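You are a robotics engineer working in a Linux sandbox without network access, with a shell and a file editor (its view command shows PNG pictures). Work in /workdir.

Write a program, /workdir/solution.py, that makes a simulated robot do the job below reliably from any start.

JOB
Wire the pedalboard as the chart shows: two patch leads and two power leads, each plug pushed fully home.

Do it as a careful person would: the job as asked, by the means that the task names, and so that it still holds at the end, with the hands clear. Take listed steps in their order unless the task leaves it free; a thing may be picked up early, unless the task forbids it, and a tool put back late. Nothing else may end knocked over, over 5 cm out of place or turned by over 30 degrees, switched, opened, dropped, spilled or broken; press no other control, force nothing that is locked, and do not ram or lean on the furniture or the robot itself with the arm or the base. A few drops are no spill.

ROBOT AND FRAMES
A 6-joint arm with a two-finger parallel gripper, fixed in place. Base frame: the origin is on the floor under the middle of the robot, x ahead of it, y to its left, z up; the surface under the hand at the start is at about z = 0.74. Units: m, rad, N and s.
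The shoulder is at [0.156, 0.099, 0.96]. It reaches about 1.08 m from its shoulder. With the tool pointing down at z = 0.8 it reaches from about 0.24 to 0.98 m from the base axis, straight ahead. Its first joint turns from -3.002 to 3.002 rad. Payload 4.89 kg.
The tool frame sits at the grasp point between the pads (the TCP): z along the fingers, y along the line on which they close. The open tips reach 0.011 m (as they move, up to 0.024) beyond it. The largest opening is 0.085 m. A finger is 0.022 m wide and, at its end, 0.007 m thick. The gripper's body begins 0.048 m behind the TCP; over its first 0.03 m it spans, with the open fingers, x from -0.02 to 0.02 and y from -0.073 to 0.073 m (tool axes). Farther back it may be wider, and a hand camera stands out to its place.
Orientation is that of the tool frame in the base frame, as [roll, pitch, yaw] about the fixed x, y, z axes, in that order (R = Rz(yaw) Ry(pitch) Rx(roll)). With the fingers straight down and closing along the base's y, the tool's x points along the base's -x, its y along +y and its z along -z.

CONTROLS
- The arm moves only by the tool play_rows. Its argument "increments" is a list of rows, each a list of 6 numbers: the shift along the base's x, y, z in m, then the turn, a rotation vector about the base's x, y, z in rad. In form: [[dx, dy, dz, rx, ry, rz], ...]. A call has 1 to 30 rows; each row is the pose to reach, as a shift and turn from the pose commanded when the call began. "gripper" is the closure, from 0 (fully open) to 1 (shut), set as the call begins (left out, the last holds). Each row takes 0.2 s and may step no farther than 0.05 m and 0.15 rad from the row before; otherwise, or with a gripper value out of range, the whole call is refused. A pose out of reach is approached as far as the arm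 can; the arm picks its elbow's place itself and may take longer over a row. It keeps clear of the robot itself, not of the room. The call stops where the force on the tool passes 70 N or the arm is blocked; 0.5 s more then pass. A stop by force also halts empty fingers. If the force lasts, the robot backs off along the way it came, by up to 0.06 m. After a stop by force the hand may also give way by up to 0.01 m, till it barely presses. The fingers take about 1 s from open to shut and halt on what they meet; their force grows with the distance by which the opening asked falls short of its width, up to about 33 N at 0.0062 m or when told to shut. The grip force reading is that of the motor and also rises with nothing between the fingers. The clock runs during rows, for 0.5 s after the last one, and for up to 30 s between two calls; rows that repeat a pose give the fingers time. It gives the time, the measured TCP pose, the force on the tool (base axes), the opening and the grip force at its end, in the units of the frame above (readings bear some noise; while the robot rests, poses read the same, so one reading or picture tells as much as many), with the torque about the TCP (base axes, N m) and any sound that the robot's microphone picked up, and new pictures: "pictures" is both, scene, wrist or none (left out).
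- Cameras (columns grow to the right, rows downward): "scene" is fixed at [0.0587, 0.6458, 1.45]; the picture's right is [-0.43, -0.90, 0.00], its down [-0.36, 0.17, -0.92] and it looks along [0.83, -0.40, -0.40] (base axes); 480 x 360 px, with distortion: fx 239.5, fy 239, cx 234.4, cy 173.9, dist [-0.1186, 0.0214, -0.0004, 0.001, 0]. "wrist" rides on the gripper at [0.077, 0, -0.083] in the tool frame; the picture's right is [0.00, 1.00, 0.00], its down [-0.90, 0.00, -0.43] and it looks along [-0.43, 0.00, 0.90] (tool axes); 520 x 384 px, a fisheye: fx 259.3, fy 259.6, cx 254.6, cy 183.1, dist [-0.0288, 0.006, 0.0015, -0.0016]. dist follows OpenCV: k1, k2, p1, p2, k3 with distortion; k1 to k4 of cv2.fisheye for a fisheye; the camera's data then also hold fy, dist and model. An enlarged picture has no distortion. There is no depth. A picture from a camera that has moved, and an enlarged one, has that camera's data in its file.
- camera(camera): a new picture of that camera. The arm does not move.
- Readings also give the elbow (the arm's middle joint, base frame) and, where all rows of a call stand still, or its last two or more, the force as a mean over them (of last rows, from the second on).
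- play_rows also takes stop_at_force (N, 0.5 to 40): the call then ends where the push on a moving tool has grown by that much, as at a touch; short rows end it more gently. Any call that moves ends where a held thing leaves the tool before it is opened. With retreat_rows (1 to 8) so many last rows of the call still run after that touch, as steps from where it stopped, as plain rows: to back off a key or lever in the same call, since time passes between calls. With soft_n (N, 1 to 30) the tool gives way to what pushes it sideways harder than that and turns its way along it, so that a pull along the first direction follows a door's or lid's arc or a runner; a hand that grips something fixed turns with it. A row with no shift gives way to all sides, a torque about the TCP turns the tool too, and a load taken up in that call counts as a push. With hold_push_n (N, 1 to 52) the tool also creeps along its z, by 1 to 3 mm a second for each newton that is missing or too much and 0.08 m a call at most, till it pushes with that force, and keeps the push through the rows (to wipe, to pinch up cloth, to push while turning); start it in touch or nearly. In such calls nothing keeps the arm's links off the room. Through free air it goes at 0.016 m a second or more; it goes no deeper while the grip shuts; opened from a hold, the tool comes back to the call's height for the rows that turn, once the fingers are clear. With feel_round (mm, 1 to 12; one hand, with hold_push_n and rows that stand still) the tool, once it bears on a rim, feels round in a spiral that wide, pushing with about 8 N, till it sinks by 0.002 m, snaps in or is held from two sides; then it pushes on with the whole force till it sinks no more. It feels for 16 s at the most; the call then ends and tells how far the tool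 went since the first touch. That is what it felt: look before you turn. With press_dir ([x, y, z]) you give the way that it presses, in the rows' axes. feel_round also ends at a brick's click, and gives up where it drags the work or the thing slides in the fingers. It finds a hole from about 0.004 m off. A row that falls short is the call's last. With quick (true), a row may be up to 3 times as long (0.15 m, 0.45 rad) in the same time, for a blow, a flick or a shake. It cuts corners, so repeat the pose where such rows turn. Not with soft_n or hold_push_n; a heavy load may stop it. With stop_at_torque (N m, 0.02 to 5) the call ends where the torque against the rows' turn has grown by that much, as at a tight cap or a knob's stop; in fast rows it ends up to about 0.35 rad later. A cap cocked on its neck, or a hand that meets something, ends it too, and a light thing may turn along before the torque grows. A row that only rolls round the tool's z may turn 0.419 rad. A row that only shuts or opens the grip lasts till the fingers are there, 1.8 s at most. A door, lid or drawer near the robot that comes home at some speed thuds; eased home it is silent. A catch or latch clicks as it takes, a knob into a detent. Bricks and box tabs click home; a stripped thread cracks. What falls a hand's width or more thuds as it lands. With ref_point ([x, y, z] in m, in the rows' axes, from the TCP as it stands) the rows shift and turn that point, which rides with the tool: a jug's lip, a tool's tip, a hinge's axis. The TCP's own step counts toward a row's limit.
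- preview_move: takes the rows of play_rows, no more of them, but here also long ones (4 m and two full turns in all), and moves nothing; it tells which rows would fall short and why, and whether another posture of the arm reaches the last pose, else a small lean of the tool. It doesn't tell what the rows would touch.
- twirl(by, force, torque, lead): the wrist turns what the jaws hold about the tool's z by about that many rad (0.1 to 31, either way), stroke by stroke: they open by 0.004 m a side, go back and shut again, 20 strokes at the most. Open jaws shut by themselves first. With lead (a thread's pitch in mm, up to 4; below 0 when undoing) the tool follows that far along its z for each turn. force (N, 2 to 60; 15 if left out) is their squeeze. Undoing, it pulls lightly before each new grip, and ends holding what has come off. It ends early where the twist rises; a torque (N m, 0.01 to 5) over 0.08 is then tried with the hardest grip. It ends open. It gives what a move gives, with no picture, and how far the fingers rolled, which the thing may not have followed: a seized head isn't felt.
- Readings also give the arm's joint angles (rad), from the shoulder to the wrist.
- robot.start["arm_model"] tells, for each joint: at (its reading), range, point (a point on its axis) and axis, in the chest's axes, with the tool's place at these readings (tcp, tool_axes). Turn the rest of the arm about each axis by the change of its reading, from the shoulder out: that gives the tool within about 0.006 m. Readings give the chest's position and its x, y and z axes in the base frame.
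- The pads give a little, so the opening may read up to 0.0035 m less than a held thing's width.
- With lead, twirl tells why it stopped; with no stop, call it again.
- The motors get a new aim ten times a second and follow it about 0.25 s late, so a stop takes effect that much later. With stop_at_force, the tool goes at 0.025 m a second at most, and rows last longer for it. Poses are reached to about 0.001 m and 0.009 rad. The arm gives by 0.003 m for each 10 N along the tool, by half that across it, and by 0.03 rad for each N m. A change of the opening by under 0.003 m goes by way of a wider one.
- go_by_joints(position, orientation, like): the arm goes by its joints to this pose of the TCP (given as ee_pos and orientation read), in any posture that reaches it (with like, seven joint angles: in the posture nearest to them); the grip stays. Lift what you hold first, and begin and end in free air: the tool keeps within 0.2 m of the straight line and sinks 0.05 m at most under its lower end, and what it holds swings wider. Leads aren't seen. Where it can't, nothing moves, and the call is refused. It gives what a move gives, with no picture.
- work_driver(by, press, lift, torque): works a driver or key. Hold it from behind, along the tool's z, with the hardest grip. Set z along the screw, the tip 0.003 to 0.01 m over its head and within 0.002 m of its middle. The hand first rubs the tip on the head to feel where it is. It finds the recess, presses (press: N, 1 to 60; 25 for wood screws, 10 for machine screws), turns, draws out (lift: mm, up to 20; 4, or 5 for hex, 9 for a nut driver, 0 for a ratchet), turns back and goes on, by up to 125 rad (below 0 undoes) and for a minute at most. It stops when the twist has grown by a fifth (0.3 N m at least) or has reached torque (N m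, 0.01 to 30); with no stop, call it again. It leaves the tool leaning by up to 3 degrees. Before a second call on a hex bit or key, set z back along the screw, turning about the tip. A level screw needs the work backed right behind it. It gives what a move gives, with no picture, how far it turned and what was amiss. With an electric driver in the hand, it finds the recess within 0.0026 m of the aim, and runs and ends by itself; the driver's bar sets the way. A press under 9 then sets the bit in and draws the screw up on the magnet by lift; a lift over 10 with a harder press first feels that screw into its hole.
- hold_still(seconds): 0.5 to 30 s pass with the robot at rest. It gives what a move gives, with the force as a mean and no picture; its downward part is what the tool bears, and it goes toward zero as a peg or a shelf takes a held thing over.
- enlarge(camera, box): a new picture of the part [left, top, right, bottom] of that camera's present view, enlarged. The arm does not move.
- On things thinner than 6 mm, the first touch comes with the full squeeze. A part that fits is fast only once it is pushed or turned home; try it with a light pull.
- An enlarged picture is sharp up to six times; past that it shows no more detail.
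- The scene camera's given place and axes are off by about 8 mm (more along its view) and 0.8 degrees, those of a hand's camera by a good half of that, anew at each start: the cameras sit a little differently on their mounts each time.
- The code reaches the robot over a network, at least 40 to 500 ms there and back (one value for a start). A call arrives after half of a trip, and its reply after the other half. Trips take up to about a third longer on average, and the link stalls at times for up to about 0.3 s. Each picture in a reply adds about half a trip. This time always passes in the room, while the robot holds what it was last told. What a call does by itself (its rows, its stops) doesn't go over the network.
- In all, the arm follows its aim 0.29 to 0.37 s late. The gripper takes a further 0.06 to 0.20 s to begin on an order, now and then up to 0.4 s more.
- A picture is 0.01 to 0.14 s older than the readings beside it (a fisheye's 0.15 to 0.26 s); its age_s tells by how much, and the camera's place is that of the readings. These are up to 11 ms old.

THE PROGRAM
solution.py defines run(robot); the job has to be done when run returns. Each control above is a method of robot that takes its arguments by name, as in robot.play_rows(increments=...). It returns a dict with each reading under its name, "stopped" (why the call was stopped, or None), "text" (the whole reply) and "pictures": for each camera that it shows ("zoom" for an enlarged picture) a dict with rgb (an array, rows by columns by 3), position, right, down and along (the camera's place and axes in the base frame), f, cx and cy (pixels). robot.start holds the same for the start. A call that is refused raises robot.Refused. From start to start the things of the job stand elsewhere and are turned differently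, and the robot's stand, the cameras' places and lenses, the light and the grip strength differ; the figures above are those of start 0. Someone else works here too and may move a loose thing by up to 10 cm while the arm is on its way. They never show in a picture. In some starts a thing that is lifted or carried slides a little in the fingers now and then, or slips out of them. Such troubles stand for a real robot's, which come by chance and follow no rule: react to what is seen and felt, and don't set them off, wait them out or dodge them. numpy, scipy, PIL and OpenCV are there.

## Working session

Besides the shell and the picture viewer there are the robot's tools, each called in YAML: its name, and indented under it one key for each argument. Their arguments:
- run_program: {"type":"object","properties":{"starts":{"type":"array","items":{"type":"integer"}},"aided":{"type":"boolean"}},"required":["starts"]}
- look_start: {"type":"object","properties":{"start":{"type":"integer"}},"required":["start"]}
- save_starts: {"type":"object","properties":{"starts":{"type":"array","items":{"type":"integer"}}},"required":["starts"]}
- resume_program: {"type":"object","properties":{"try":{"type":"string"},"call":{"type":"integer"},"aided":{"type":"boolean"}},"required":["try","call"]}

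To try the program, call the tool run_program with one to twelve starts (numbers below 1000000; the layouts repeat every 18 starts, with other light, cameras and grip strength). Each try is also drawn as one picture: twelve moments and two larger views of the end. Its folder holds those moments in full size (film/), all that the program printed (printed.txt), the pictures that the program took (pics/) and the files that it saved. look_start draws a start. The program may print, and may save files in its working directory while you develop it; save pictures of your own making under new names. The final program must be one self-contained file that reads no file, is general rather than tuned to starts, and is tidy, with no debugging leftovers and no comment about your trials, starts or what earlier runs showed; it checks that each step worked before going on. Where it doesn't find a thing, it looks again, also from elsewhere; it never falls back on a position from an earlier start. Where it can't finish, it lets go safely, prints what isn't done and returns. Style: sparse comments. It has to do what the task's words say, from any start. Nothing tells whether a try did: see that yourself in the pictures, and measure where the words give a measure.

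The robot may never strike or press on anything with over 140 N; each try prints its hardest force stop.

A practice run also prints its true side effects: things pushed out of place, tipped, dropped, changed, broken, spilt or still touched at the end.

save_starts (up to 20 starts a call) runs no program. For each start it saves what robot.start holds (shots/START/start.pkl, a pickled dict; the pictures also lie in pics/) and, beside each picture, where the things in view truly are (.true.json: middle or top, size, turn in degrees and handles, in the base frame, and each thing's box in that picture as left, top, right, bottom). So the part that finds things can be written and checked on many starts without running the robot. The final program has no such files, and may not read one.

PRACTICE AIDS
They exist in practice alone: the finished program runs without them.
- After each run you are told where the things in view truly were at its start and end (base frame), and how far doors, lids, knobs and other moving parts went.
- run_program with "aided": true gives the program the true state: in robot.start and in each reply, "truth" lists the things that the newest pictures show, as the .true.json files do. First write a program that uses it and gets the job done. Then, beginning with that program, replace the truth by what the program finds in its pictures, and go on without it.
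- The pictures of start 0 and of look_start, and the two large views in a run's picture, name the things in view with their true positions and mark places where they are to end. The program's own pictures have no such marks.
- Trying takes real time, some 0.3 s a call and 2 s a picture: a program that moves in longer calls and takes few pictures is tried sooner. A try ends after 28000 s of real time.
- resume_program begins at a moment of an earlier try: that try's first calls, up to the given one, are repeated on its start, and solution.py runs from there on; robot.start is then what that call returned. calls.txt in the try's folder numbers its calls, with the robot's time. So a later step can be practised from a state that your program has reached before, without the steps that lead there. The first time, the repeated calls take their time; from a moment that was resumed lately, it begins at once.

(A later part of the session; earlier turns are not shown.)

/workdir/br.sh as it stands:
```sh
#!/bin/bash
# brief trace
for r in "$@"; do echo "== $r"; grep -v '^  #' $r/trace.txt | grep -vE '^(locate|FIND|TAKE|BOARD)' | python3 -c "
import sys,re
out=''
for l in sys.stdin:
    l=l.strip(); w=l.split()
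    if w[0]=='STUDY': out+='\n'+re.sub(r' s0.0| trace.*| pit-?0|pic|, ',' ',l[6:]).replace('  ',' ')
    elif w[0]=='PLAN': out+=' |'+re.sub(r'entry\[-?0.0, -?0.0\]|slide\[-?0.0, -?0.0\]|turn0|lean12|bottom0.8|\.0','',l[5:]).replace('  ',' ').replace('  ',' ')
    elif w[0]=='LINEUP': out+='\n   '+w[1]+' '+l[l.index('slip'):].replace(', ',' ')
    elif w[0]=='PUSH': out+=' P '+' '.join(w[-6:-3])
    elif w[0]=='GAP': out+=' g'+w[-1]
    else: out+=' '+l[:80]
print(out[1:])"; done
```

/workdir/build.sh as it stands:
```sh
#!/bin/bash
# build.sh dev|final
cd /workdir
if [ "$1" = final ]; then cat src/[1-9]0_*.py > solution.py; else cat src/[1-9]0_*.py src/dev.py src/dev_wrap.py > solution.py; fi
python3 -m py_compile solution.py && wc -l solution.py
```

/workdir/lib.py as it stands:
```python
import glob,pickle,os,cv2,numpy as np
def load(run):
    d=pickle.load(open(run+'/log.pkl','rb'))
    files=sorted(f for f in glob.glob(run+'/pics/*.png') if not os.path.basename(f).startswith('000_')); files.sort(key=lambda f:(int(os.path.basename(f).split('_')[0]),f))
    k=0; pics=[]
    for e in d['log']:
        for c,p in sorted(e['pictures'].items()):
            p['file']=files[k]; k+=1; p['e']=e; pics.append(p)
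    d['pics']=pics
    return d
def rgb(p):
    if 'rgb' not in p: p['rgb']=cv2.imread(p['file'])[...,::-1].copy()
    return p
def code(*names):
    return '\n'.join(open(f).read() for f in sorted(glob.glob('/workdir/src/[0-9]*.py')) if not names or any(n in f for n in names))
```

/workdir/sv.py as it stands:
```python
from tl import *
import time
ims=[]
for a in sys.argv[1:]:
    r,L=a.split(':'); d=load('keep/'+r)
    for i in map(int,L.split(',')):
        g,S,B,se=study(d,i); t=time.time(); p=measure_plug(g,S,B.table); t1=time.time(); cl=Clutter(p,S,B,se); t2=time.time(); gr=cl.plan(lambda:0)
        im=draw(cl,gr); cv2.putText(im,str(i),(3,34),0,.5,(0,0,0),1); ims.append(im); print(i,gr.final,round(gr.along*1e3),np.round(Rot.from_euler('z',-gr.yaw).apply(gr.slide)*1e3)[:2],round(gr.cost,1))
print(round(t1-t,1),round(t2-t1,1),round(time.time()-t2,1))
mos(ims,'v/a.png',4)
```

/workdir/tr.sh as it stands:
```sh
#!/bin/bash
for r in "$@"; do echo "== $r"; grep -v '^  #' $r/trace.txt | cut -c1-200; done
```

```bash
cd /workdir; ./tr.sh keep/013_start21 | cut -c1-210 | head -150
```

```text
== keep/013_start21
BOARD [ 0.8154 -0.0778  0.7814] 1.4 [2.2, 2.7, -1.0, -3.8, -8.3, -0.5]
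FIND pic8 yellow(l272 d105 z6.7 yaw29 pit0 s1.4) yellow(l203 d69 z6.7 yaw19 pit0 s1.3)
STUDY pic9 yellow(l203 d70 z6.7 yaw24 pit0 s0.0) err[-1.4, -0.1, -0.2] 0.4 tilt89 like 1.33 trace 18 balls 414
PLAN FINAL along48 lean12 bottom0.8 entry[0.0, 0.0] slide[0.0, 0.0] turn0 cost0.0
TAKE 0.013
LINEUP pic13 ('chorus', 'IN') ring [0.0, -0.1, 0.4] slip 0.8 -0.0 err[-0.6, 0.5, -0.1] -0.3 tilt89 w 0.013
PUSH -3.2:-0.1 2.2:1.7 6.2:1.3 12.5:4.0 18.3:5.1 27.1:10.1 28.3:10.0 30.0:10.0 30.2:11.0 30.3:15.6 side 0.4 0.3
locate [-0.7, -0.2, 0.0] 0.1
GAP pic16 ('chorus', 'IN') -0.6
FIND pic18 yellow(l261 d101 z6.7 yaw58 pit0 s1.3)
STUDY pic19 yellow(l261 d101 z6.7 yaw55 pit0 s0.0) err[-1.1, -0.1, -0.2] 0.5 tilt90 like 1.3 trace 21 balls 312
PLAN FINAL along48 lean12 bottom0.8 entry[0.0, 0.0] slide[0.0, 0.0] turn0 cost0.0
TAKE 0.0138
LINEUP pic23 ('fuzz', 'OUT') ring [-0.0, 0.2, 0.5] slip 0.4 -0.0 err[-0.4, 0.4, 0.4] 0.4 tilt90 w 0.0138
PUSH -2.8:-0.2 2.7:0.9 5.0:2.9 12.2:2.6 18.0:3.3 26.9:9.1 28.6:8.9 29.7:9.0 31.0:9.5 31.0:13.6 side 0.7 1.4
locate [-0.5, -0.4, 0.0] 0.1
GAP pic26 ('fuzz', 'OUT') -0.7
FIND pic27 orange(l-56 d139 z6.7 yaw-32 pit-0 s1.5) orange(l-11 d85 z6.7 yaw-42 pit-0 s1.3)
STUDY pic28 orange(l-55 d140 z6.7 yaw-34 pit-0 s0.0) err[-0.5, -1.6, -0.2] 0.0 tilt90 like 1.41 trace 21 balls 597
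PLAN FINAL along48 lean12 bottom0.8 entry[0.0, 0.0] slide[0.0, 0.0] turn0 cost0.0
TAKE 0.0133
LINEUP pic32 ('delay', 'IN') ring [-0.0, 0.1, 0.4] slip 0.0 -0.0 err[-0.1, -0.1, 0.6] 0.4 tilt90 w 0.0133
PUSH -2.6:0.1 2.4:2.1 5.7:1.6 11.7:3.5 18.8:6.4 27.7:9.0 28.9:9.0 30.2:9.0 30.5:12.8 30.5:14.1 side -1.5 2.2
locate [-0.9, 0.0, 0.0] 0.1
GAP pic35 ('delay', 'IN') -0.5
FIND pic36 orange(l-22 d79 z6.7 yaw28 pit0 s1.4)
STUDY pic37 orange(l-22 d80 z6.7 yaw30 pit0 s0.0) err[-1.6, -0.8, -0.2] 0.6 tilt90 like 1.34 trace 23 balls 494
PLAN FINAL along48 lean12 bottom0.8 entry[0.0, 0.0] slide[0.0, 0.0] turn0 cost0.0
TAKE 0.0141
LINEUP pic41 ('chorus', 'OUT') ring [-0.0, 0.1, 0.4] slip 0.2 -0.0 err[0.1, 0.1, 0.1] -0.3 tilt90 w 0.0136
PUSH -3.2:-0.0 2.2:-0.2 4.9:0.8 12.0:2.3 18.9:4.4 26.9:9.0 28.1:8.6 30.0:8.9 31.3:10.1 31.3:10.4 31.4:16.7 side 2.5 1.2
locate [-0.7, -0.1, 0.0] 0.0
GAP pic44 ('chorus', 'OUT') -0.9
FIND pic45 white(l140 d60 z5.6 yaw-12 pit-0 s1.4) white(l64 d81 z5.6 yaw-22 pit-0 s1.4)
STUDY pic46 white(l64 d81 z5.6 yaw-17 pit-0 s0.0) err[0.0, -1.3, -0.2] 0.4 tilt90 like 1.28 trace 16 balls 817
PLAN FINAL along24 lean12 bottom0.8 entry[8.0, -4.0] slide[0.0, 0.0] turn0 cost1.1
TAKE 0.0115
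LINEUP pic50 ('supply', 'A') ring [-0.0, 0.0, 0.5] slip -0.5 -0.0 err[0.0, -0.5, 0.3] 0.5 tilt90 w 0.0115
PUSH -2.8:-0.3 2.2:2.6 5.1:5.5 7.8:6.0 8.3:6.0 9.8:5.6 10.0:10.4 10.0:15.8 side 0.3 0.5
locate [-0.4, -0.0, 0.0] 0.1
GAP pic53 ('supply', 'A') -0.1
FIND pic54 white(l135 d57 z5.6 yaw38 pit0 s1.3)
STUDY pic55 white(l134 d58 z5.6 yaw33 pit0 s0.0) err[-1.3, -0.2, -0.2] -0.8 tilt90 like 1.25 trace 18 balls 579
PLAN TOW along71 lean0 bottom0.4 entry[0.0, 0.0] slide[-49.0, 50.0] turn0 cost15.1
TAKE 0.0026
!! slide stopped
FIND pic58 white(l-73 d24 z5.6 yaw8 pit0 s1.2)
STUDY pic59 white(l-65 d42 z41.7 yaw10 pit0 s0.0) err[-1.7, -1.2, 0.9] 1.0 tilt90 like 1.43 trace 14 balls 646
PLAN FINAL along28 lean20 bottom36.9 entry[0.0, 0.0] slide[0.0, 0.0] turn0 cost2.6
TAKE 0.0111
!! slide stopped
FIND pic63 white(l74 d98 z5.6 yaw48 pit0 s1.2)
STUDY pic64 white(l73 d99 z5.6 yaw48 pit0 s0.0) err[-1.4, -0.4, -0.2] -0.1 tilt90 like 1.24 trace 20 balls 1037
PLAN FINAL along24 lean12 bottom0.8 entry[8.0, 4.0] slide[0.0, 0.0] turn0 cost2.6
!! TROUBLE take something was in the way of the white plug #240
locate [-35.3, -25.3, -0.2] 10.1
FIND pic76 white(l106 d43 z5.6 yaw38 pit0 s1.5)
STUDY pic77 white(l107 d45 z5.6 yaw39 pit0 s0.0) err[-1.5, -0.5, -0.4] 0.2 tilt90 like 1.23 trace 16 balls 557
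PLAN TOW along98 lean0 bottom0.4 entry[-0.0, -8.0] slide[-59.0, -9.0] turn0 cost18.5
TAKE 0.0027
FIND pic80 white(l60 d85 z5.6 yaw28 pit0 s1.3)
STUDY pic81 white(l60 d86 z5.6 yaw32 pit0 s0.0) err[-1.5, -0.5, -0.4] -0.2 tilt90 like 1.28 trace 21 balls 868
PLAN FINAL along24 lean12 bottom0.8 entry[0.0, 0.0] slide[0.0, 0.0] turn0 cost3.4
TAKE 0.0113
LINEUP pic85 ('chorus', '9V') ring [-0.0, 0.0, 0.5] slip 0.3 -0.0 err[-0.0, -0.1, -0.3] 0.6 tilt90 w 0.0113
PUSH -3.2:-0.1 1.9:1.7 4.6:3.6 7.5:5.4 8.8:5.9 9.8:6.4 10.6:7.4 10.6:12.2 side 2.2 1.4
locate [-35.4, -25.3, -0.2] 10.1
GAP pic88 ('chorus', '9V') -0.5
FIND pic90 purple(l-203 d107 z5.6 yaw-22 pit-0 s1.5) purple(l-125 d85 z5.6 yaw-12 pit0 s1.3)
STUDY pic91 purple(l-125 d84 z5.6 yaw-18 pit-0 s0.0) err[-1.2, -1.9, -0.4] -0.2 tilt90 like 1.07 trace 16 balls 592
PLAN FINAL along24 lean12 bottom0.8 entry[0.0, 16.0] slide[0.0, 0.0] turn0 cost1.9
TAKE 0.0113
LINEUP pic95 ('supply', 'B') ring [-0.1, 0.3, 0.3] slip -0.4 -0.0 err[0.3, 0.0, -0.2] -0.3 tilt90 w 0.0113
PUSH -3.9:-0.4 1.4:0.7 4.4:4.9 8.3:6.5 9.1:6.1 9.9:6.4 10.0:10.8 9.9:13.3 side 0.9 1.2
locate [-35.1, -25.3, -0.2] 10.1
GAP pic101 ('supply', 'B') -0.1
FIND pic102 purple(l-204 d105 z5.6 yaw-42 pit-0 s1.2)
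STUDY pic103 purple(l-204 d105 z5.6 yaw-35 pit-0 s0.0) err[-0.8, -1.1, -0.4] 0.3 tilt90 like 1.58 trace 20 balls 375
PLAN FINAL along24 lean12 bottom0.8 entry[0.0, 0.0] slide[0.0, 0.0] turn0 cost0.0
TAKE 0.0109
LINEUP pic107 ('delay', '9V') ring [-0.0, 0.2, 0.3] slip -0.9 -0.0 err[1.0, -0.1, 0.2] 0.4 tilt90 w 0.0109
PUSH -2.9:-0.1 2.2:1.9 3.9:4.6 7.2:6.3 8.7:6.0 9.2:6.0 9.6:6.7 9.6:10.6 9.6:12.7 side 1.4 -0.2
locate [-35.1, -24.9, -0.2] 10.1
GAP pic110 ('delay', '9V') -0.2
locate [-35.1, -24.7, -0.2] 10.1
GAP pic113 ('chorus', 'IN') 0.3
GAP pic114 ('fuzz', 'OUT') 0.1
GAP pic115 ('delay', 'IN') -0.1
GAP pic116 ('chorus', 'OUT') -0.2
GAP pic117 ('supply', 'A') 1.0
PUSH 8.5:4.3 8.6:6.0 8.6:6.2 8.7:10.2 8.8:11.0 8.9:15.2 8.9:20.6 side 2.2 3.5
locate [-35.1, -25.0, -0.2] 10.2
GAP pic120 ('supply', 'A') 0.4
GAP pic121 ('chorus', '9V') 0.0
GAP pic122 ('supply', 'B') -0.1
GAP pic123 ('delay', '9V') -0.2
```

```bash
cd /workdir; grep -n -A28 'STUDY pic55' keep/013_start21/trace.txt | cut -c1-230; ls keep/013_start21 keep/013_start21/pics | head -20; cat mos.py; cat tl.py
```

```text
249:STUDY pic55 white(l134 d58 z5.6 yaw33 pit0 s0.0) err[-1.3, -0.2, -0.2] -0.8 tilt90 like 1.25 trace 18 balls 579
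250-PLAN TOW along71 lean0 bottom0.4 entry[0.0, 0.0] slide[-49.0, 50.0] turn0 cost15.1
251-  #207 play11 ['travel', 'take'] {'gripper': 0.8588235294117648} t353.3 p[0.7138, 0.0264, 0.82] F[0.26, 0.04, -0.21] w0.012  
252-  #208 play11 ['take', 'g'] {'stop_at_force': 7} t356.2 p[0.7145, 0.0257, 0.7755] F[0.17, -0.07, -0.01] w0.012  
253-  #209 play5 ['take', 'g'] {'stop_at_force': 4} t357.9 p[0.7143, 0.0257, 0.7645] F[-0.5, 0.1, -0.6] w0.012  
254-  #210 play3 ['grip', 'take'] {'gripper': 1.0} t359.6 p[0.7143, 0.0257, 0.7645] F[-0.01, -0.17, 0.08] w0.0026  
255-TAKE 0.0026
256-  #211 play17 ['slide', 'g'] {'stop_at_force': 5} t364.0 p[0.6491, 0.0385, 0.7719] F[3.4, -0.1, 1.0] w0.0026 stopped in row 17: the force on the tool changed by as much as was asked; the commanded pose now lies on the row's li
257-!! slide stopped
258-  #212 play2 ['put_down', 'g'] {'stop_at_force': 3} t365.1 p[0.6499, 0.038, 0.7654] F[2.9, -0.4, 0.3] w0.0026  
259-  #213 play3 ['grip', 'put_down'] {'gripper': 0.8588235294117648} t366.8 p[0.6503, 0.0389, 0.7652] F[4.63, 0.16, 1.03] w0.0124  
260-  #214 play11 ['travel', 'look_down']  t369.7 p[0.7056, -0.081, 0.9842] F[0.02, 0.01, 0.09] w0.0124  ['heard: thud']
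261-  #215 enlarge pic58 ['look_down', 'find']
262-FIND pic58 white(l-73 d24 z5.6 yaw8 pit0 s1.2)
263-  #216 play8 ['travel', 'look_down']  t372.7 p[0.8479, -0.0767, 0.8911] F[0.76, -0.41, 0.13] w0.0124  
264-  #217 enlarge pic59 ['look_down', 'study']
265-  #218 play9 ['travel', 'look_down']  t375.4 p[0.7418, -0.1522, 0.9139] F[-0.24, 0.01, 0.25] w0.0124  
266-  #219 enlarge pic60 ['look_down', 'study']
267-  #220 play9 ['travel', 'look_down']  t378.1 p[0.8513, -0.2221, 0.8911] F[-0.19, 0.16, 0.38] w0.0124  
268-  #221 enlarge pic61 ['look_down', 'study']
269-STUDY pic59 white(l-65 d42 z41.7 yaw10 pit0 s0.0) err[-1.7, -1.2, 0.9] 1.0 tilt90 like 1.43 trace 14 balls 646
270-PLAN FINAL along28 lean20 bottom36.9 entry[0.0, 0.0] slide[0.0, 0.0] turn0 cost2.6
271-  #222 play10 ['travel', 'take'] {'gripper': 0.7745882352941177} t387.1 p[0.7595, -0.1461, 0.8205] F[0.29, -0.33, -0.19] w0.0192  
272-  #223 enlarge pic62 ['take', 'g']
273-  #224 play4 ['take', 'g'] {'stop_at_force': 7} t389.1 p[0.7615, -0.1464, 0.8157] F[0.3, 0.11, 0.04] w0.0192  
274-  #225 play6 ['take', 'g'] {'stop_at_force': 4} t391.0 p[0.7626, -0.1467, 0.8024] F[-0.1, 0.0, 0.9] w0.0192  
275-  #226 play3 ['grip', 'take'] {'gripper': 1.0} t392.7 p[0.7623, -0.146, 0.8019] F[-0.9, 1.77, 0.17] w0.0111  
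276-TAKE 0.0111
277-  #227 play4 ['slide', 'g'] {'stop_at_force': 5} t393.9 p[0.7625, -0.1458, 0.8042] F[-0.5, 0.6, 3.1] w0.0111 stopped in row 3: the force on the tool changed by as much as was asked; the commanded pose now lies on the row's lin
keep/013_start21:
calls.txt
film
film.png
log.pkl
pics
printed.txt
solution.py
trace.txt

keep/013_start21/pics:
000_scene.json
000_scene.png
000_wrist.json
000_wrist.png
002_wrist.json
002_wrist.png
006_zoom.json
006_zoom.png
010_zoom.json
import cv2,numpy as np,sys
def mos(files,out,cols=3,rot=False,scale=1.0,label=True):
    ims=[]
    for f in files:
        i=cv2.imread(f) if isinstance(f,str) else f
        if rot: i=cv2.rotate(i,cv2.ROTATE_180)
        if scale!=1: i=cv2.resize(i,None,fx=scale,fy=scale,interpolation=cv2.INTER_CUBIC if scale>1 else cv2.INTER_AREA)
        i=np.ascontiguousarray(i)
        if label and isinstance(f,str): cv2.putText(i,'/'.join(f.split('/')[-3::2]),(3,14),0,0.45,(0,255,255),1)
        ims.append(i)
    h=max(i.shape[0] for i in ims); w=max(i.shape[1] for i in ims)
    ims=[cv2.copyMakeBorder(i,0,h-i.shape[0],0,w-i.shape[1],0) for i in ims]
    while len(ims)%cols: ims.append(np.zeros_like(ims[0]))
    cv2.imwrite(out,np.vstack([np.hstack(ims[r:r+cols]) for r in range(0,len(ims),cols)]))
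if __name__=='__main__':
    mos(sys.argv[5:],sys.argv[1],int(sys.argv[2]),bool(int(sys.argv[3])),float(sys.argv[4]))
import sys; sys.path.insert(0,'/workdir')
from lib import *
from mos import mos
exec(code())
rad=np.radians
def runs(pat='keep/009_*'):
    for r in sorted(glob.glob(pat)):
        d=load(r); m=[e for e in d['extra'] if e[0]=='mount'][0]
        d['mount']=m[1]; d['board']=Board(m[2],m[3]); d['name']=r.split('/')[-1]
        yield d
def truth(p):
    out=[]
    for t in p['e'].get('truth') or []:
        if 'plug' not in t['name']: continue
        c=t['name'].split()[0]; k=LEADS[c][0]; yaw=rad(t['yaw']+90)
        m=np.array(t['centre'])+heading(yaw)*(k.length/2-k.middle)
        if m[2]<0.748: m[2]=0.74+k.half
        out.append(Plug.level(c,m,yaw))
    return out
PAL=dict(wood=(110,110,110),yellow=(0,255,255),orange=(0,128,255),white=(255,255,255),purple=(255,0,160),black=(0,0,0))
def paint(s):
    o=np.zeros(s.view.rgb.shape,np.uint8); o[:]=(0,140,0)
    for k,c in PAL.items(): o[s.share[k]>0.5]=c
    return o
def wood_of(d):
    return wood_colour(View(rgb(d['pics'][0]),d['mount']),d['board'])
def study(d,pic):
    e=[x for x in d['extra'] if x[0]=='study' and x[1]==pic][0]
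    _,i,c,m,yaw,bm,by,seated,mount=e; B=Board(bm,by)
    S=[Sight(View(rgb(p),mount)) for p in d['pics'][i:i+3]]
    return Plug.level(c,m,yaw),S,B,seated
def draw(cl,grip=None,R=0.075,px=0.0004,k=0):
    B=cl.board; m=cl.plug.middle; g=np.arange(-R,R,px)
    grid=m-g[:,None,None]*B.inward-g[None,:,None]*B.left
    im=np.ascontiguousarray(cl.sights[k].view.sample(grid).astype(np.uint8)[...,::-1])
    uv=lambda p:(int(round((R-(p-m)@B.left)/px)),int(round((R-(p-m)@B.inward)/px)))
    for b,a in zip(cl.balls,cl.along):
        h=(b[2]-B.table)/0.04
        col=(0,170,0) if np.isfinite(a) else (int(255*max(0,1-2*h)),0,int(255*min(1,2*h)))
        cv2.circle(im,uv(b[:3]),1,col,-1)
    for p in cl.cable: cv2.circle(im,uv(p),2,(255,255,0),-1)
    if grip:
        for off,col in ((grip.entry,(0,255,255)),(0*UP,(255,255,255)),(grip.entry+grip.slide,(0,255,0))):
            t=grip.turn if col==(0,255,0) else 0
            pts=[uv(grip.point+off+a*.011*heading(grip.yaw+t)+b*(grip.opening/2+.007)*heading(grip.yaw+t+np.pi/2)) for a,b in((1,1),(1,-1),(-1,-1),(-1,1))]
            cv2.polylines(im,[np.array(pts)],True,col,1)
        cv2.putText(im,f"{'F' if grip.final else 'T'} {grip.cost:.1f} z{(m[2]-B.table)*1e3:.1f}",(3,14),0,.5,(0,0,0),1)
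    return im
```

```bash
cd /workdir; ./br.sh keep/013_start15 keep/013_start12 keep/013_start2 keep/013_start7 | cut -c1-260
```

```text
== keep/013_start15
 9 yellow(l246 d89 z6.7 yaw-4 ) err[-1.5 -0.8 -0.1] 0.1 tilt90 like 1.32  |FINAL along48  cost0
   pic13 slip 0.0 -0.0 err[-0.3 0.1 0.8] 0.3 tilt90 w 0.013 P 30.0:8.8 30.6:10.4 30.5:14.5 g-0.7
 19 yellow(l257 d99 z6.7 yaw52 ) err[-1.6 -0.2 -0.1] 0.0 tilt90 like 1.34  |FINAL along48  cost0
   pic23 slip 0.9 -0.0 err[-0.7 -0.2 -0.2] -0.6 tilt90 w 0.014 P 31.5:8.9 32.3:10.7 32.4:16.2 g-0.6
 28 orange(l-48 d164 z6.7 yaw-35 ) err[-0.4 -1.1 -0.1] -0.1 tilt90 like 1.36  |FINAL along48  cost0
   pic32 slip 0.0 -0.0 err[-0.5 -0.2 0.1] 0.1 tilt90 w 0.0131 P 30.9:9.3 31.0:12.3 31.0:17.3 g-0.8
 37 orange(l3 d107 z6.7 yaw48 ) err[-1.4 -0.1 -0.1] -0.2 tilt90 like 1.34  |FINAL along48  cost0
   pic41 slip 0.8 -0.0 err[0.2 0.3 0.1] 0.3 tilt90 w 0.0137 P 32.2:9.2 32.3:12.0 32.3:16.7 g-0.9
 47 white(l87 d91 z5.6 yaw-31 ) err[-0.5 -0.7 -0.2] -0.7 tilt90 like 1.43  |FINAL along28 entry[-8, 12] slide[4, 9] cost2.6
   pic51 slip -1.1 -0.0 err[0.3 0.2 0.3] 0.2 tilt90 w 0.0113 P 9.5:6.4 9.9:7.3 9.9:11.6 g-0.4
 56 white(l152 d23 z5.6 yaw28 ) err[-2.0 -0.4 -0.2] 0.6 tilt90 like 0.97  |TOW along99 lean0 bottom2.5 slide[-80, -4] cost20.9 !! slide stopped
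 60 white(l68 d137 z10.2 yaw40 pit-15 ) err[-2.0 -0.6 0.9] -4.6 tilt75 like 1.44  |TOW along22 lean0 bottom4.2 entry[-0, 8] cost9.1
 65 white(l74 d142 z8.5 yaw42 pit-8 ) err[-1.4 -0.0 0.5] -1.3 tilt81 like 1.53  |FINAL along28 bottom4.6 cost1 !! TROUBLE line_up the white plug was held back or slipped out #249
 77 white(l101 d105 z9.4 yaw35 pit-9 ) err[-2.1 -0.4 1.1] -2.5 tilt80 like 1.49  |FINAL along28 bottom5.5 cost0.5
   pic81 slip -0.4 -0.0 err[-2.3 0.3 1.1] -1.4 tilt91 w 0.0119 P 8.4:8.7 8.5:10.9 8.9:14.0 g1.1 P 8.5:9.5 8.7:14.0 8.6:16.2 g0.7 P 8.8:12.1 8.9:15.7 9.3:19.7 g0.2
 95 purple(l-115 d51 z5.6 yaw-11 ) err[-1.4 -0.9 -0.4] 0.4 tilt90 like 1.46  |FINAL along28  cost0.4
   pic99 slip 0.8 -0.0 err[-0.5 0.0 0.5] -0.1 tilt90 w 0.0113 P 10.7:5.8 11.0:8.6 11.1:12.0 g-0.4
 104 purple(l-194 d66 z5.6 yaw-17 ) err[-0.6 -1.3 -0.4] 0.1 tilt90 like 1.48  |FINAL along24  cost0
   pic108 slip -0.2 -0.0 err[-0.2 -0.5 0.5] -0.5 tilt90 w 0.0111 P 10.0:5.9 10.4:10.3 10.4:12.1 g-0.3 g0.4 g-0.1 g0.0 g-0.1 g0.2 g0.2 g-0.1 g-0.1
== keep/013_start12
 9 yellow(l217 d163 z6.7 yaw-0 ) err[-1.7 -0.8 -0.1] 0.8 tilt90 like 1.43  |FINAL along48  cost0
   pic13 slip 0.2 -0.0 err[-1.2 -0.4 0.2] 0.0 tilt90 w 0.0131 P 29.7:8.4 30.4:8.7 30.3:13.3 g-0.9
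 19 yellow(l271 d147 z6.7 yaw74 ) err[-1.9 0.6 -0.1] -0.2 tilt90 like 1.34  |FINAL along48  cost0
   pic23 slip 0.6 -0.0 err[-0.5 -0.1 -0.3] -0.2 tilt90 w 0.0139 P 30.6:9.1 31.7:8.9 31.8:13.9 g-0.7
 28 orange(l-62 d89 z6.7 yaw10 ) err[-1.5 -1.0 -0.1] 0.5 tilt90 like 1.43  |FINAL along48  cost0
   pic32 slip 0.8 -0.0 err[-0.9 -0.5 0.2] 0.1 tilt90 w 0.0132 P 30.4:8.9 30.8:12.8 30.8:14.9 g-0.5
 37 orange(l12 d94 z6.7 yaw42 ) err[-1.6 -0.0 -0.1] 0.1 tilt90 like 1.41  |FINAL along48  cost0
   pic41 slip 0.3 -0.0 err[-0.4 0.0 0.2] 0.2 tilt90 w 0.0141 P 31.3:9.1 31.3:12.5 31.4:16.9 g-0.5
 47 white(l85 d97 z5.6 yaw10 ) err[-1.2 -0.2 -0.2] 0.2 tilt90 like 1.33  |FINAL along24 entry[0, 16] cost1.9
   pic51 slip 0.5 -0.0 err[-1.2 -0.3 -0.3] -0.2 tilt91 w 0.0112 P 9.3:5.8 10.4:6.3 10.5:11.8 g0.1
 56 white(l204 d42 z5.6 yaw46 ) err[-1.8 0.6 -0.2] 0.8 tilt90 like 1.52  |TOW along115 lean0 bottom1 entry[-8, -4] slide[-8, -6] cost22.8
 60 white(l186 d51 z5.6 yaw50 ) err[-1.3 0.4 -0.2] -0.2 tilt90 like 1.52  |TOW along80 lean0 bottom1 entry[-16, -8] slide[-69, -13] cost18.4
 64 white(l102 d96 z10.0 yaw39 pit-15 ) err[-2.4 -0.1 0.6] 1.9 tilt75 like 1.41  |TOW along22 lean0 bottom5.4 cost9.8
 69 white(l103 d96 z9.2 yaw38 pit-13 ) err[-1.7 0.2 -0.0] 1.0 tilt77 like 1.46  |TOW along29 lean0 bottom4.7 cost9.8
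 74 white(l102 d96 z8.6 yaw33 pit-10 ) err[-2.2 -0.1 0.4] 0.7 tilt80 like 1.49  |FINAL along28 bottom4.8 cost2.6 !! TROUBLE line_up the socket ('chorus', '9V') was not seen before the plug #280
 82 white(l107 d87 z8.3 yaw32 pit-8 ) err[-1.7 0.3 0.3] 0.4 tilt82 like 1.47  |FINAL along28 bottom4.3 cost1.8
   pic86 slip 0.2 -0.0 err[-1.3 0.6 0.6] -0.6 tilt90 w 0.0111 P 8.8:6.3 9.5:9.7 9.6:11.8 g0.1
 91 purple(l-130 d193 z5.6 yaw-14 ) err[-0.9 -0.7 -0.2] 0.1 tilt90 like 1.49  |FINAL along24  cost0
   pic95 slip -0.9 -0.0 err[0.4 0.2 0.2] -0.6 tilt90 w 0.0111 P 9.8:7.6 9.6:9.4 10.3:12.1 g-0.1
 100 purple(l-49 d123 z5.6 yaw42 ) err[-2.0 -0.5 -0.2] 0.1 tilt88 like 1.41  |TOW along76 lean0 bottom0.4 slide[-70, 4] cost18.3
 104 purple(l-92 d186 z5.6 yaw72 ) err[-2.0 0.2 -0.2] 0.4 tilt90 like 1.46  |FINAL along24  cost0
   pic108 slip 0.1 -0.0 err[-0.1 0.1 -0.1] -0.4 tilt90 w 0.0111 P 10.2:6.2 10.7:8.3 10.7:12.5 g-0.2 g0.4 g0.1 g-0.1 g0.0 g0.2 g0.2 g0.0 g-0.1
== keep/013_start2
 9 yellow(l188 d155 z6.7 yaw3 ) err[-1.2 -0.1 -0.1] 0.4 tilt90 like 1.44  |TOW along47 lean0 bottom5.4 slide[11, 28] cost10
 15 yellow(l216 d145 z6.7 yaw9 ) err[-1.9 0.0 -0.1] 0.3 tilt90 like 1.45  |FINAL along45  cost0.6
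   pic19 slip -0.1 -0.0 err[-0.4 -0.6 0.8] -0.3 tilt90 w 0.0133 P 29.4:8.8 30.0:8.9 30.4:14.2 g-0.7
 25 yellow(l259 d141 z6.7 yaw67 ) err[-1.2 0.6 -0.1] 0.4 tilt90 like 1.32  |FINAL along48  cost0
   pic29 slip 0.0 -0.0 err[-0.5 -0.2 0.3] -0.5 tilt90 w 0.0135 P 30.9:8.5 31.1:12.4 31.1:17.7 g-0.7
 34 orange(l-65 d84 z6.7 yaw3 ) err[-1.3 -0.5 -0.1] 0.6 tilt90 like 1.43  |FINAL along48  cost0
   pic38 slip 0.3 -0.0 err[-1.0 0.4 0.1] -0.3 tilt90 w 0.0131 P 30.8:9.0 31.2:10.1 31.1:14.2 g-0.5
 43 orange(l6 d84 z6.7 yaw41 ) err[-1.6 0.6 -0.1] 0.9 tilt90 like 1.38  |FINAL along48  cost0
   pic47 slip 0.2 -0.0 err[0.2 -0.0 -0.4] -0.2 tilt90 w 0.014 P 31.1:8.8 31.5:11.9 31.6:15.9 g-0.6
 53 white(l91 d61 z5.6 yaw-11 ) err[-1.2 -0.6 -0.2] -0.4 tilt90 like 1.36  |FINAL along24 entry[-16, 16] cost2.7
   pic57 slip -0.5 -0.0 err[0.4 -0.3 0.3] 0.6 tilt91 w 0.0113 P 10.1:5.8 10.7:10.0 10.7:12.0 g0.0
 62 white(l173 d22 z5.6 yaw34 ) err[-1.5 0.1 -0.2] 0.1 tilt90 like 1.34  |TOW along110 lean0 bottom0.4 slide[-57, -19] cost21.9
 66 white(l127 d57 z5.6 yaw34 ) err[-1.1 0.2 -0.2] -0.1 tilt90 like 1.28  |TOW along83 lean0 bottom2.5 slide[-54, 27] cost15.8
 70 white(l113 d114 z5.6 yaw28 ) err[-1.2 -0.2 -0.2] -0.3 tilt88 like 1.2  |FINAL along28  cost2.6
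   pic74 slip 0.5 -0.0 err[-0.2 -0.3 -0.6] -0.3 tilt88 w 0.0116 P 10.3:7.1 11.7:7.6 11.7:11.9 g-0.9
 79 purple(l-197 d124 z5.6 yaw21 ) err[-1.8 0.1 -0.2] -0.2 tilt90 like 1.63  |FINAL along24  cost0
   pic83 slip 0.2 -0.0 err[-1.1 -0.2 0.0] -0.4 tilt90 w 0.0111 P 10.2:6.0 10.4:7.4 10.4:12.2 g-0.3
 88 purple(l-265 d89 z5.6 yaw-47 ) err[-0.7 -0.1 -0.2] -0.5 tilt90 like 1.62  |FINAL along24  cost0
   pic92 slip -0.6 -0.0 err[0.3 -0.5 0.4] -1.2 tilt90 w 0.0114 P 10.6:6.6 10.6:8.4 10.7:13.3 g-0.3 g0.2 g-0.1 g-0.2 g-0.1 g0.1 g-0.4 g0.0 g-0.4
== keep/013_start7
 8 yellow(l128 d69 z6.7 yaw-15 ) err[-0.2 0.4 -0.4] 0.3 tilt90 like 1.19  |FINAL along48  cost0
   pic12 slip 0.2 -0.0 err[-0.3 -0.3 -0.2] 0.0 tilt90 w 0.0134 P 29.6:8.7 30.6:9.5 30.6:14.2 g-0.4
 17 yellow(l39 d79 z6.7 yaw-25 ) err[-0.0 0.0 -0.4] 0.9 tilt90 like 1.21  |FINAL along48  cost0
   pic21 slip 0.1 -0.0 err[0.1 0.3 -0.2] -0.0 tilt90 w 0.0141 P 29.6:8.8 30.8:9.0 30.9:14.5 g-0.8
 26 orange(l-66 d112 z6.7 yaw-31 ) err[-0.1 0.1 -0.4] 0.0 tilt90 like 1.27  |FINAL along48  cost0
   pic30 slip 0.3 -0.0 err[-0.2 -0.1 -0.3] 0.2 tilt90 w 0.0134 P 29.9:9.3 30.3:9.2 30.3:15.1 g-0.3
 35 orange(l-136 d155 z6.7 yaw-33 ) err[-0.7 -0.1 -0.4] -0.5 tilt90 like 1.07  |FINAL along56 entry[-0, 4] slide[-21, 21] cost4.5 !! TROUBLE take something was in the way of the orange plug #137
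 42 orange(l-131 d146 z6.7 yaw-69 ) err[-1.0 -0.2 -0.4] 0.4 tilt90 like 1.13  |FINAL along48 slide[-37, 15] cost2.6
   pic46 slip 0.3 -0.0 err[0.1 0.3 -0.6] -0.2 tilt90 w 0.0138 P 29.5:8.9 29.7:11.3 29.8:16.5 g-0.3
 55 white(l10 d73 z5.6 yaw-1 ) err[-0.1 0.3 -0.4] 0.2 tilt90 like 1.02  |FINAL along24 entry[8, -12] cost1.7
   pic59 slip -0.3 -0.0 err[0.7 -0.6 -0.3] 0.0 tilt91 w 0.0113 P 9.4:5.8 9.8:7.4 9.8:11.7 g-0.1
 65 white(l89 d69 z5.6 yaw21 ) err[-0.4 0.4 -0.4] 0.1 tilt90 like 1.17  |FINAL along24 entry[0, 20] cost2.4
   pic69 slip 0.1 -0.0 err[-0.2 0.3 -0.0] 0.1 tilt90 w 0.0111 P 9.0:6.0 9.5:9.0 9.5:12.1 g-0.1
 75 purple(l-124 d57 z5.6 yaw3 ) err[-0.1 0.6 -0.4] 0.9 tilt90 like 1.13  |FINAL along28 lean20 entry[-0, 8] cost3.6
   pic79 slip 0.7 -0.0 err[0.3 -0.2 -0.5] 0.1 tilt90 w 0.0117 P 9.5:5.6 10.2:6.2 10.5:11.7 g-0.3
 84 purple(l-204 d47 z7.7 yaw-18 pit2 ) err[-0.8 -0.3 1.7] 0.1 tilt90 like 1.5  |FINAL along24 lean14 bottom2.8 cost0
   pic88 slip -1.6 -3.2 err[-0.7 -0.5 2.1] 0.2 tilt88 w 0.0111 P 1.1:5.8 3.7:6.4 6.1:11.5 g1.0 P 8.7:11.1 8.7:15.2 8.8:18.0 g0.1 g-0.2 g-0.1 g-0.2 g-0.2 g0.0 g-0.1 g-0.1 g0.2
```

```bash
cd /workdir; cat lib.py; python3 sv.py 013_start21:55,64,77,81 013_start15:56,60,65,77 013_start12:56,60,64,74
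```

```text
import glob,pickle,os,cv2,numpy as np
def load(run):
    d=pickle.load(open(run+'/log.pkl','rb'))
    files=sorted(f for f in glob.glob(run+'/pics/*.png') if not os.path.basename(f).startswith('000_')); files.sort(key=lambda f:(int(os.path.basename(f).split('_')[0]),f))
    k=0; pics=[]
    for e in d['log']:
        for c,p in sorted(e['pictures'].items()):
            p['file']=files[k]; k+=1; p['e']=e; pics.append(p)
    d['pics']=pics
    return d
def rgb(p):
    if 'rgb' not in p: p['rgb']=cv2.imread(p['file'])[...,::-1].copy()
    return p
def code(*names):
    return '\n'.join(open(f).read() for f in sorted(glob.glob('/workdir/src/[0-9]*.py')) if not names or any(n in f for n in names))
55 False 71 [-49.  50.] 15.1
64 True 24 [0. 0.] 1.1
77 False 66 [-50.  -5.] 17.8
81 True 24 [0. 0.] 0.0
56 False 99 [-80.  -4.] 20.9
60 False 22 [0. 0.] 8.0
65 True 24 [0. 0.] 0.0
77 True 24 [0. 0.] 0.0
56 False 115 [-8. -6.] 22.8
60 False 80 [-69. -13.] 18.2
64 False 29 [0. 0.] 8.5
74 True 24 [0. 0.] 0.0
2.4 1.5 0.3
```

View /workdir/v/a.png

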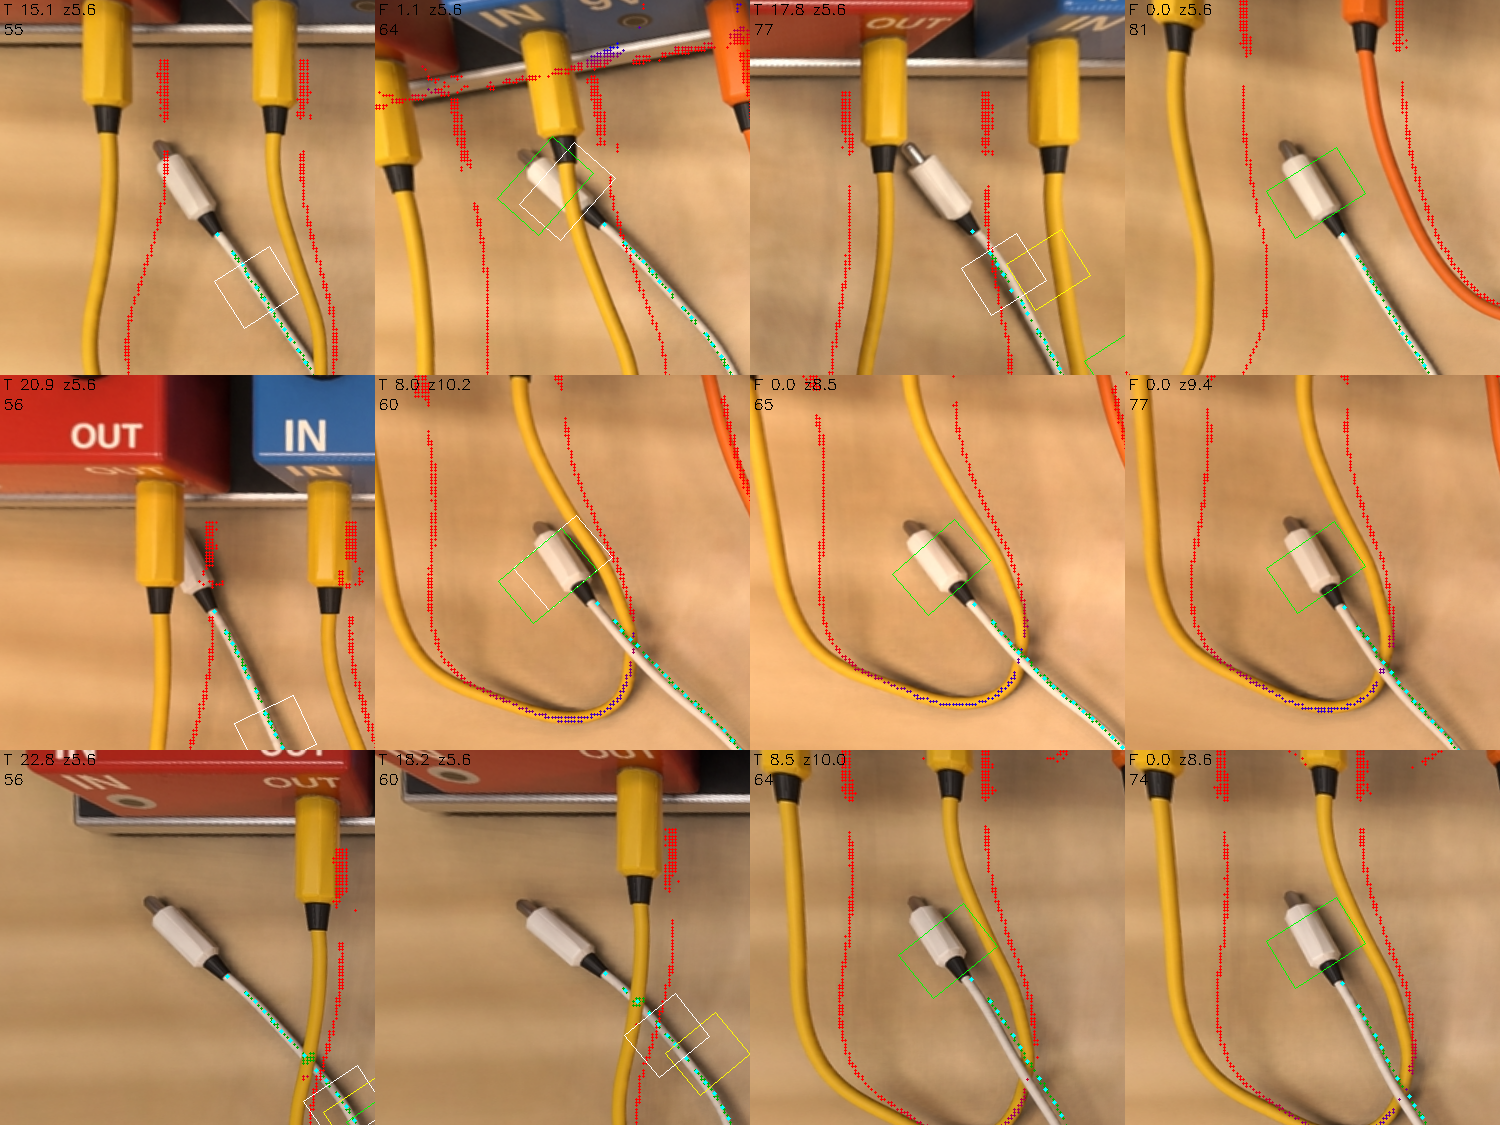

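```bash
cd /workdir; sed -n 205,216p keep/013_start21/calls.txt | cut -c1-200; cat > solution.py <<'E'
import numpy as np, cv2
def run(robot):
    def pics(tag):
        r = robot.enlarge(camera='wrist', box=[150, 130, 360, 340]); cv2.imwrite(f'w{tag}.png', r['pictures']['zoom']['rgb'][..., ::-1])
    pics(0)
    for i in range(1, 9):
        r = robot.play_rows(increments=[[0, 0, 0.0125, 0, 0, 0]] * 3)
        print(i, r['ee_pos'], r.get('mean force', r['force']), r['grip_width'])
        pics(i)
    r = robot.camera(camera='wrist'); cv2.imwrite('full.png', r['pictures']['wrist']['rgb'][..., ::-1])
E
```

```text
205 345.8 s play_rows
206 345.9 s enlarge
207 353.3 s play_rows
208 356.2 s play_rows
209 357.9 s play_rows
210 359.6 s play_rows
211 364.0 s play_rows
212 365.1 s play_rows
213 366.8 s play_rows
214 369.7 s play_rows
215 369.8 s enlarge
216 372.7 s play_rows
```

resume_program:
  try: "013_start21"
  call: 213

```text
start 21: the program ran to its end; ended at 377 s after 18 calls; force stops 0; side effects: wp yellow lead is still touched; picture: runs/014_start21/film.png
truly, at the start (base frame, m): yellow patch lead middle [0.638, 0.118, 0.745]; yellow patch plug middle [0.715, 0.199, 0.747], turned -63.0 degrees; yellow patch plug middle [0.751, 0.129, 0.747], turned -65.0 degrees; white power lead middle [0.646, 0.045, 0.743]; white power plug middle [0.752, 0.06, 0.746], turned -99.0 degrees; white power plug middle [0.732, -0.015, 0.746], turned -106.0 degrees; orange patch lead middle [0.627, -0.055, 0.744]; orange patch plug middle [0.737, -0.095, 0.747], turned -127.0 degrees; orange patch plug middle [0.686, -0.141, 0.747], turned -122.0 degrees; purple power lead middle [0.621, -0.271, 0.743]; purple power plug middle [0.724, -0.241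, 0.746], turned -96.0 degrees; purple power plug middle [0.715, -0.321, 0.746], turned -96.0 degrees
truly, at the end (base frame, m): yellow patch lead middle [0.698, 0.033, 0.816]; yellow patch plug middle [0.798, 0.064, 0.782], turned -87.0 degrees; yellow patch plug middle [0.8, 0.008, 0.782], turned -88.0 degrees; white power lead middle [0.67, -0.074, 0.756]; white power plug middle [0.68, 0.067, 0.746], turned -24.0 degrees; white power plug middle [0.8, -0.118, 0.781], turned -87.0 degrees; orange patch lead middle [0.709, -0.142, 0.768]; orange patch plug middle [0.803, -0.054, 0.781], turned -87.0 degrees; orange patch plug middle [0.811, -0.222, 0.781], turned -88.0 degrees; purple power lead middle [0.621, -0.271, 0.743]; purple power plug middle [0.724, -0.241, 0.746], turned -96.0 degrees; purple power plug middle [0.715, -0.321, 0.746], turned -96.0 degrees; pedalboard middle [0.88, -0.076, 0.781], turned -87.0 degrees
1 [0.6495, 0.0381, 0.7762] [3.13, 0.19, 0.31] 0.0123
2 [0.6494, 0.0379, 0.7885] [2.54, 0.01, 0.16] 0.0119
3 [0.6486, 0.0372, 0.8012] [3.89, 0.24, -0.37] 0.0125
4 [0.6493, 0.0381, 0.8141] [5.59, 0.02, -0.9] 0.0125
5 [0.6505, 0.0381, 0.8259] [6.49, 0.0, -1.75] 0.013
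6 [0.651, 0.0384, 0.8389] [7.89, 0.01, -0.48] 0.0116
7 [0.6512, 0.0381, 0.8499] [11.13, 0.32, -5.69] 0.0122
8 [0.652, 0.0374, 0.8623] [11.12, 0.1, -6.61] 0.0122
```

```bash
cd /workdir; ./build.sh dev; cd runs/014_start21; ls; python3 ../../mos.py ../../v/a.png 3 0 0.7 w0.png w2.png w4.png w6.png w8.png full.png
```

```text
1253 solution.py
calls.txt
film
film.png
full.png
pics
printed.txt
solution.py
w0.png
w1.png
w2.png
w3.png
w4.png
w5.png
w6.png
w7.png
w8.png
```

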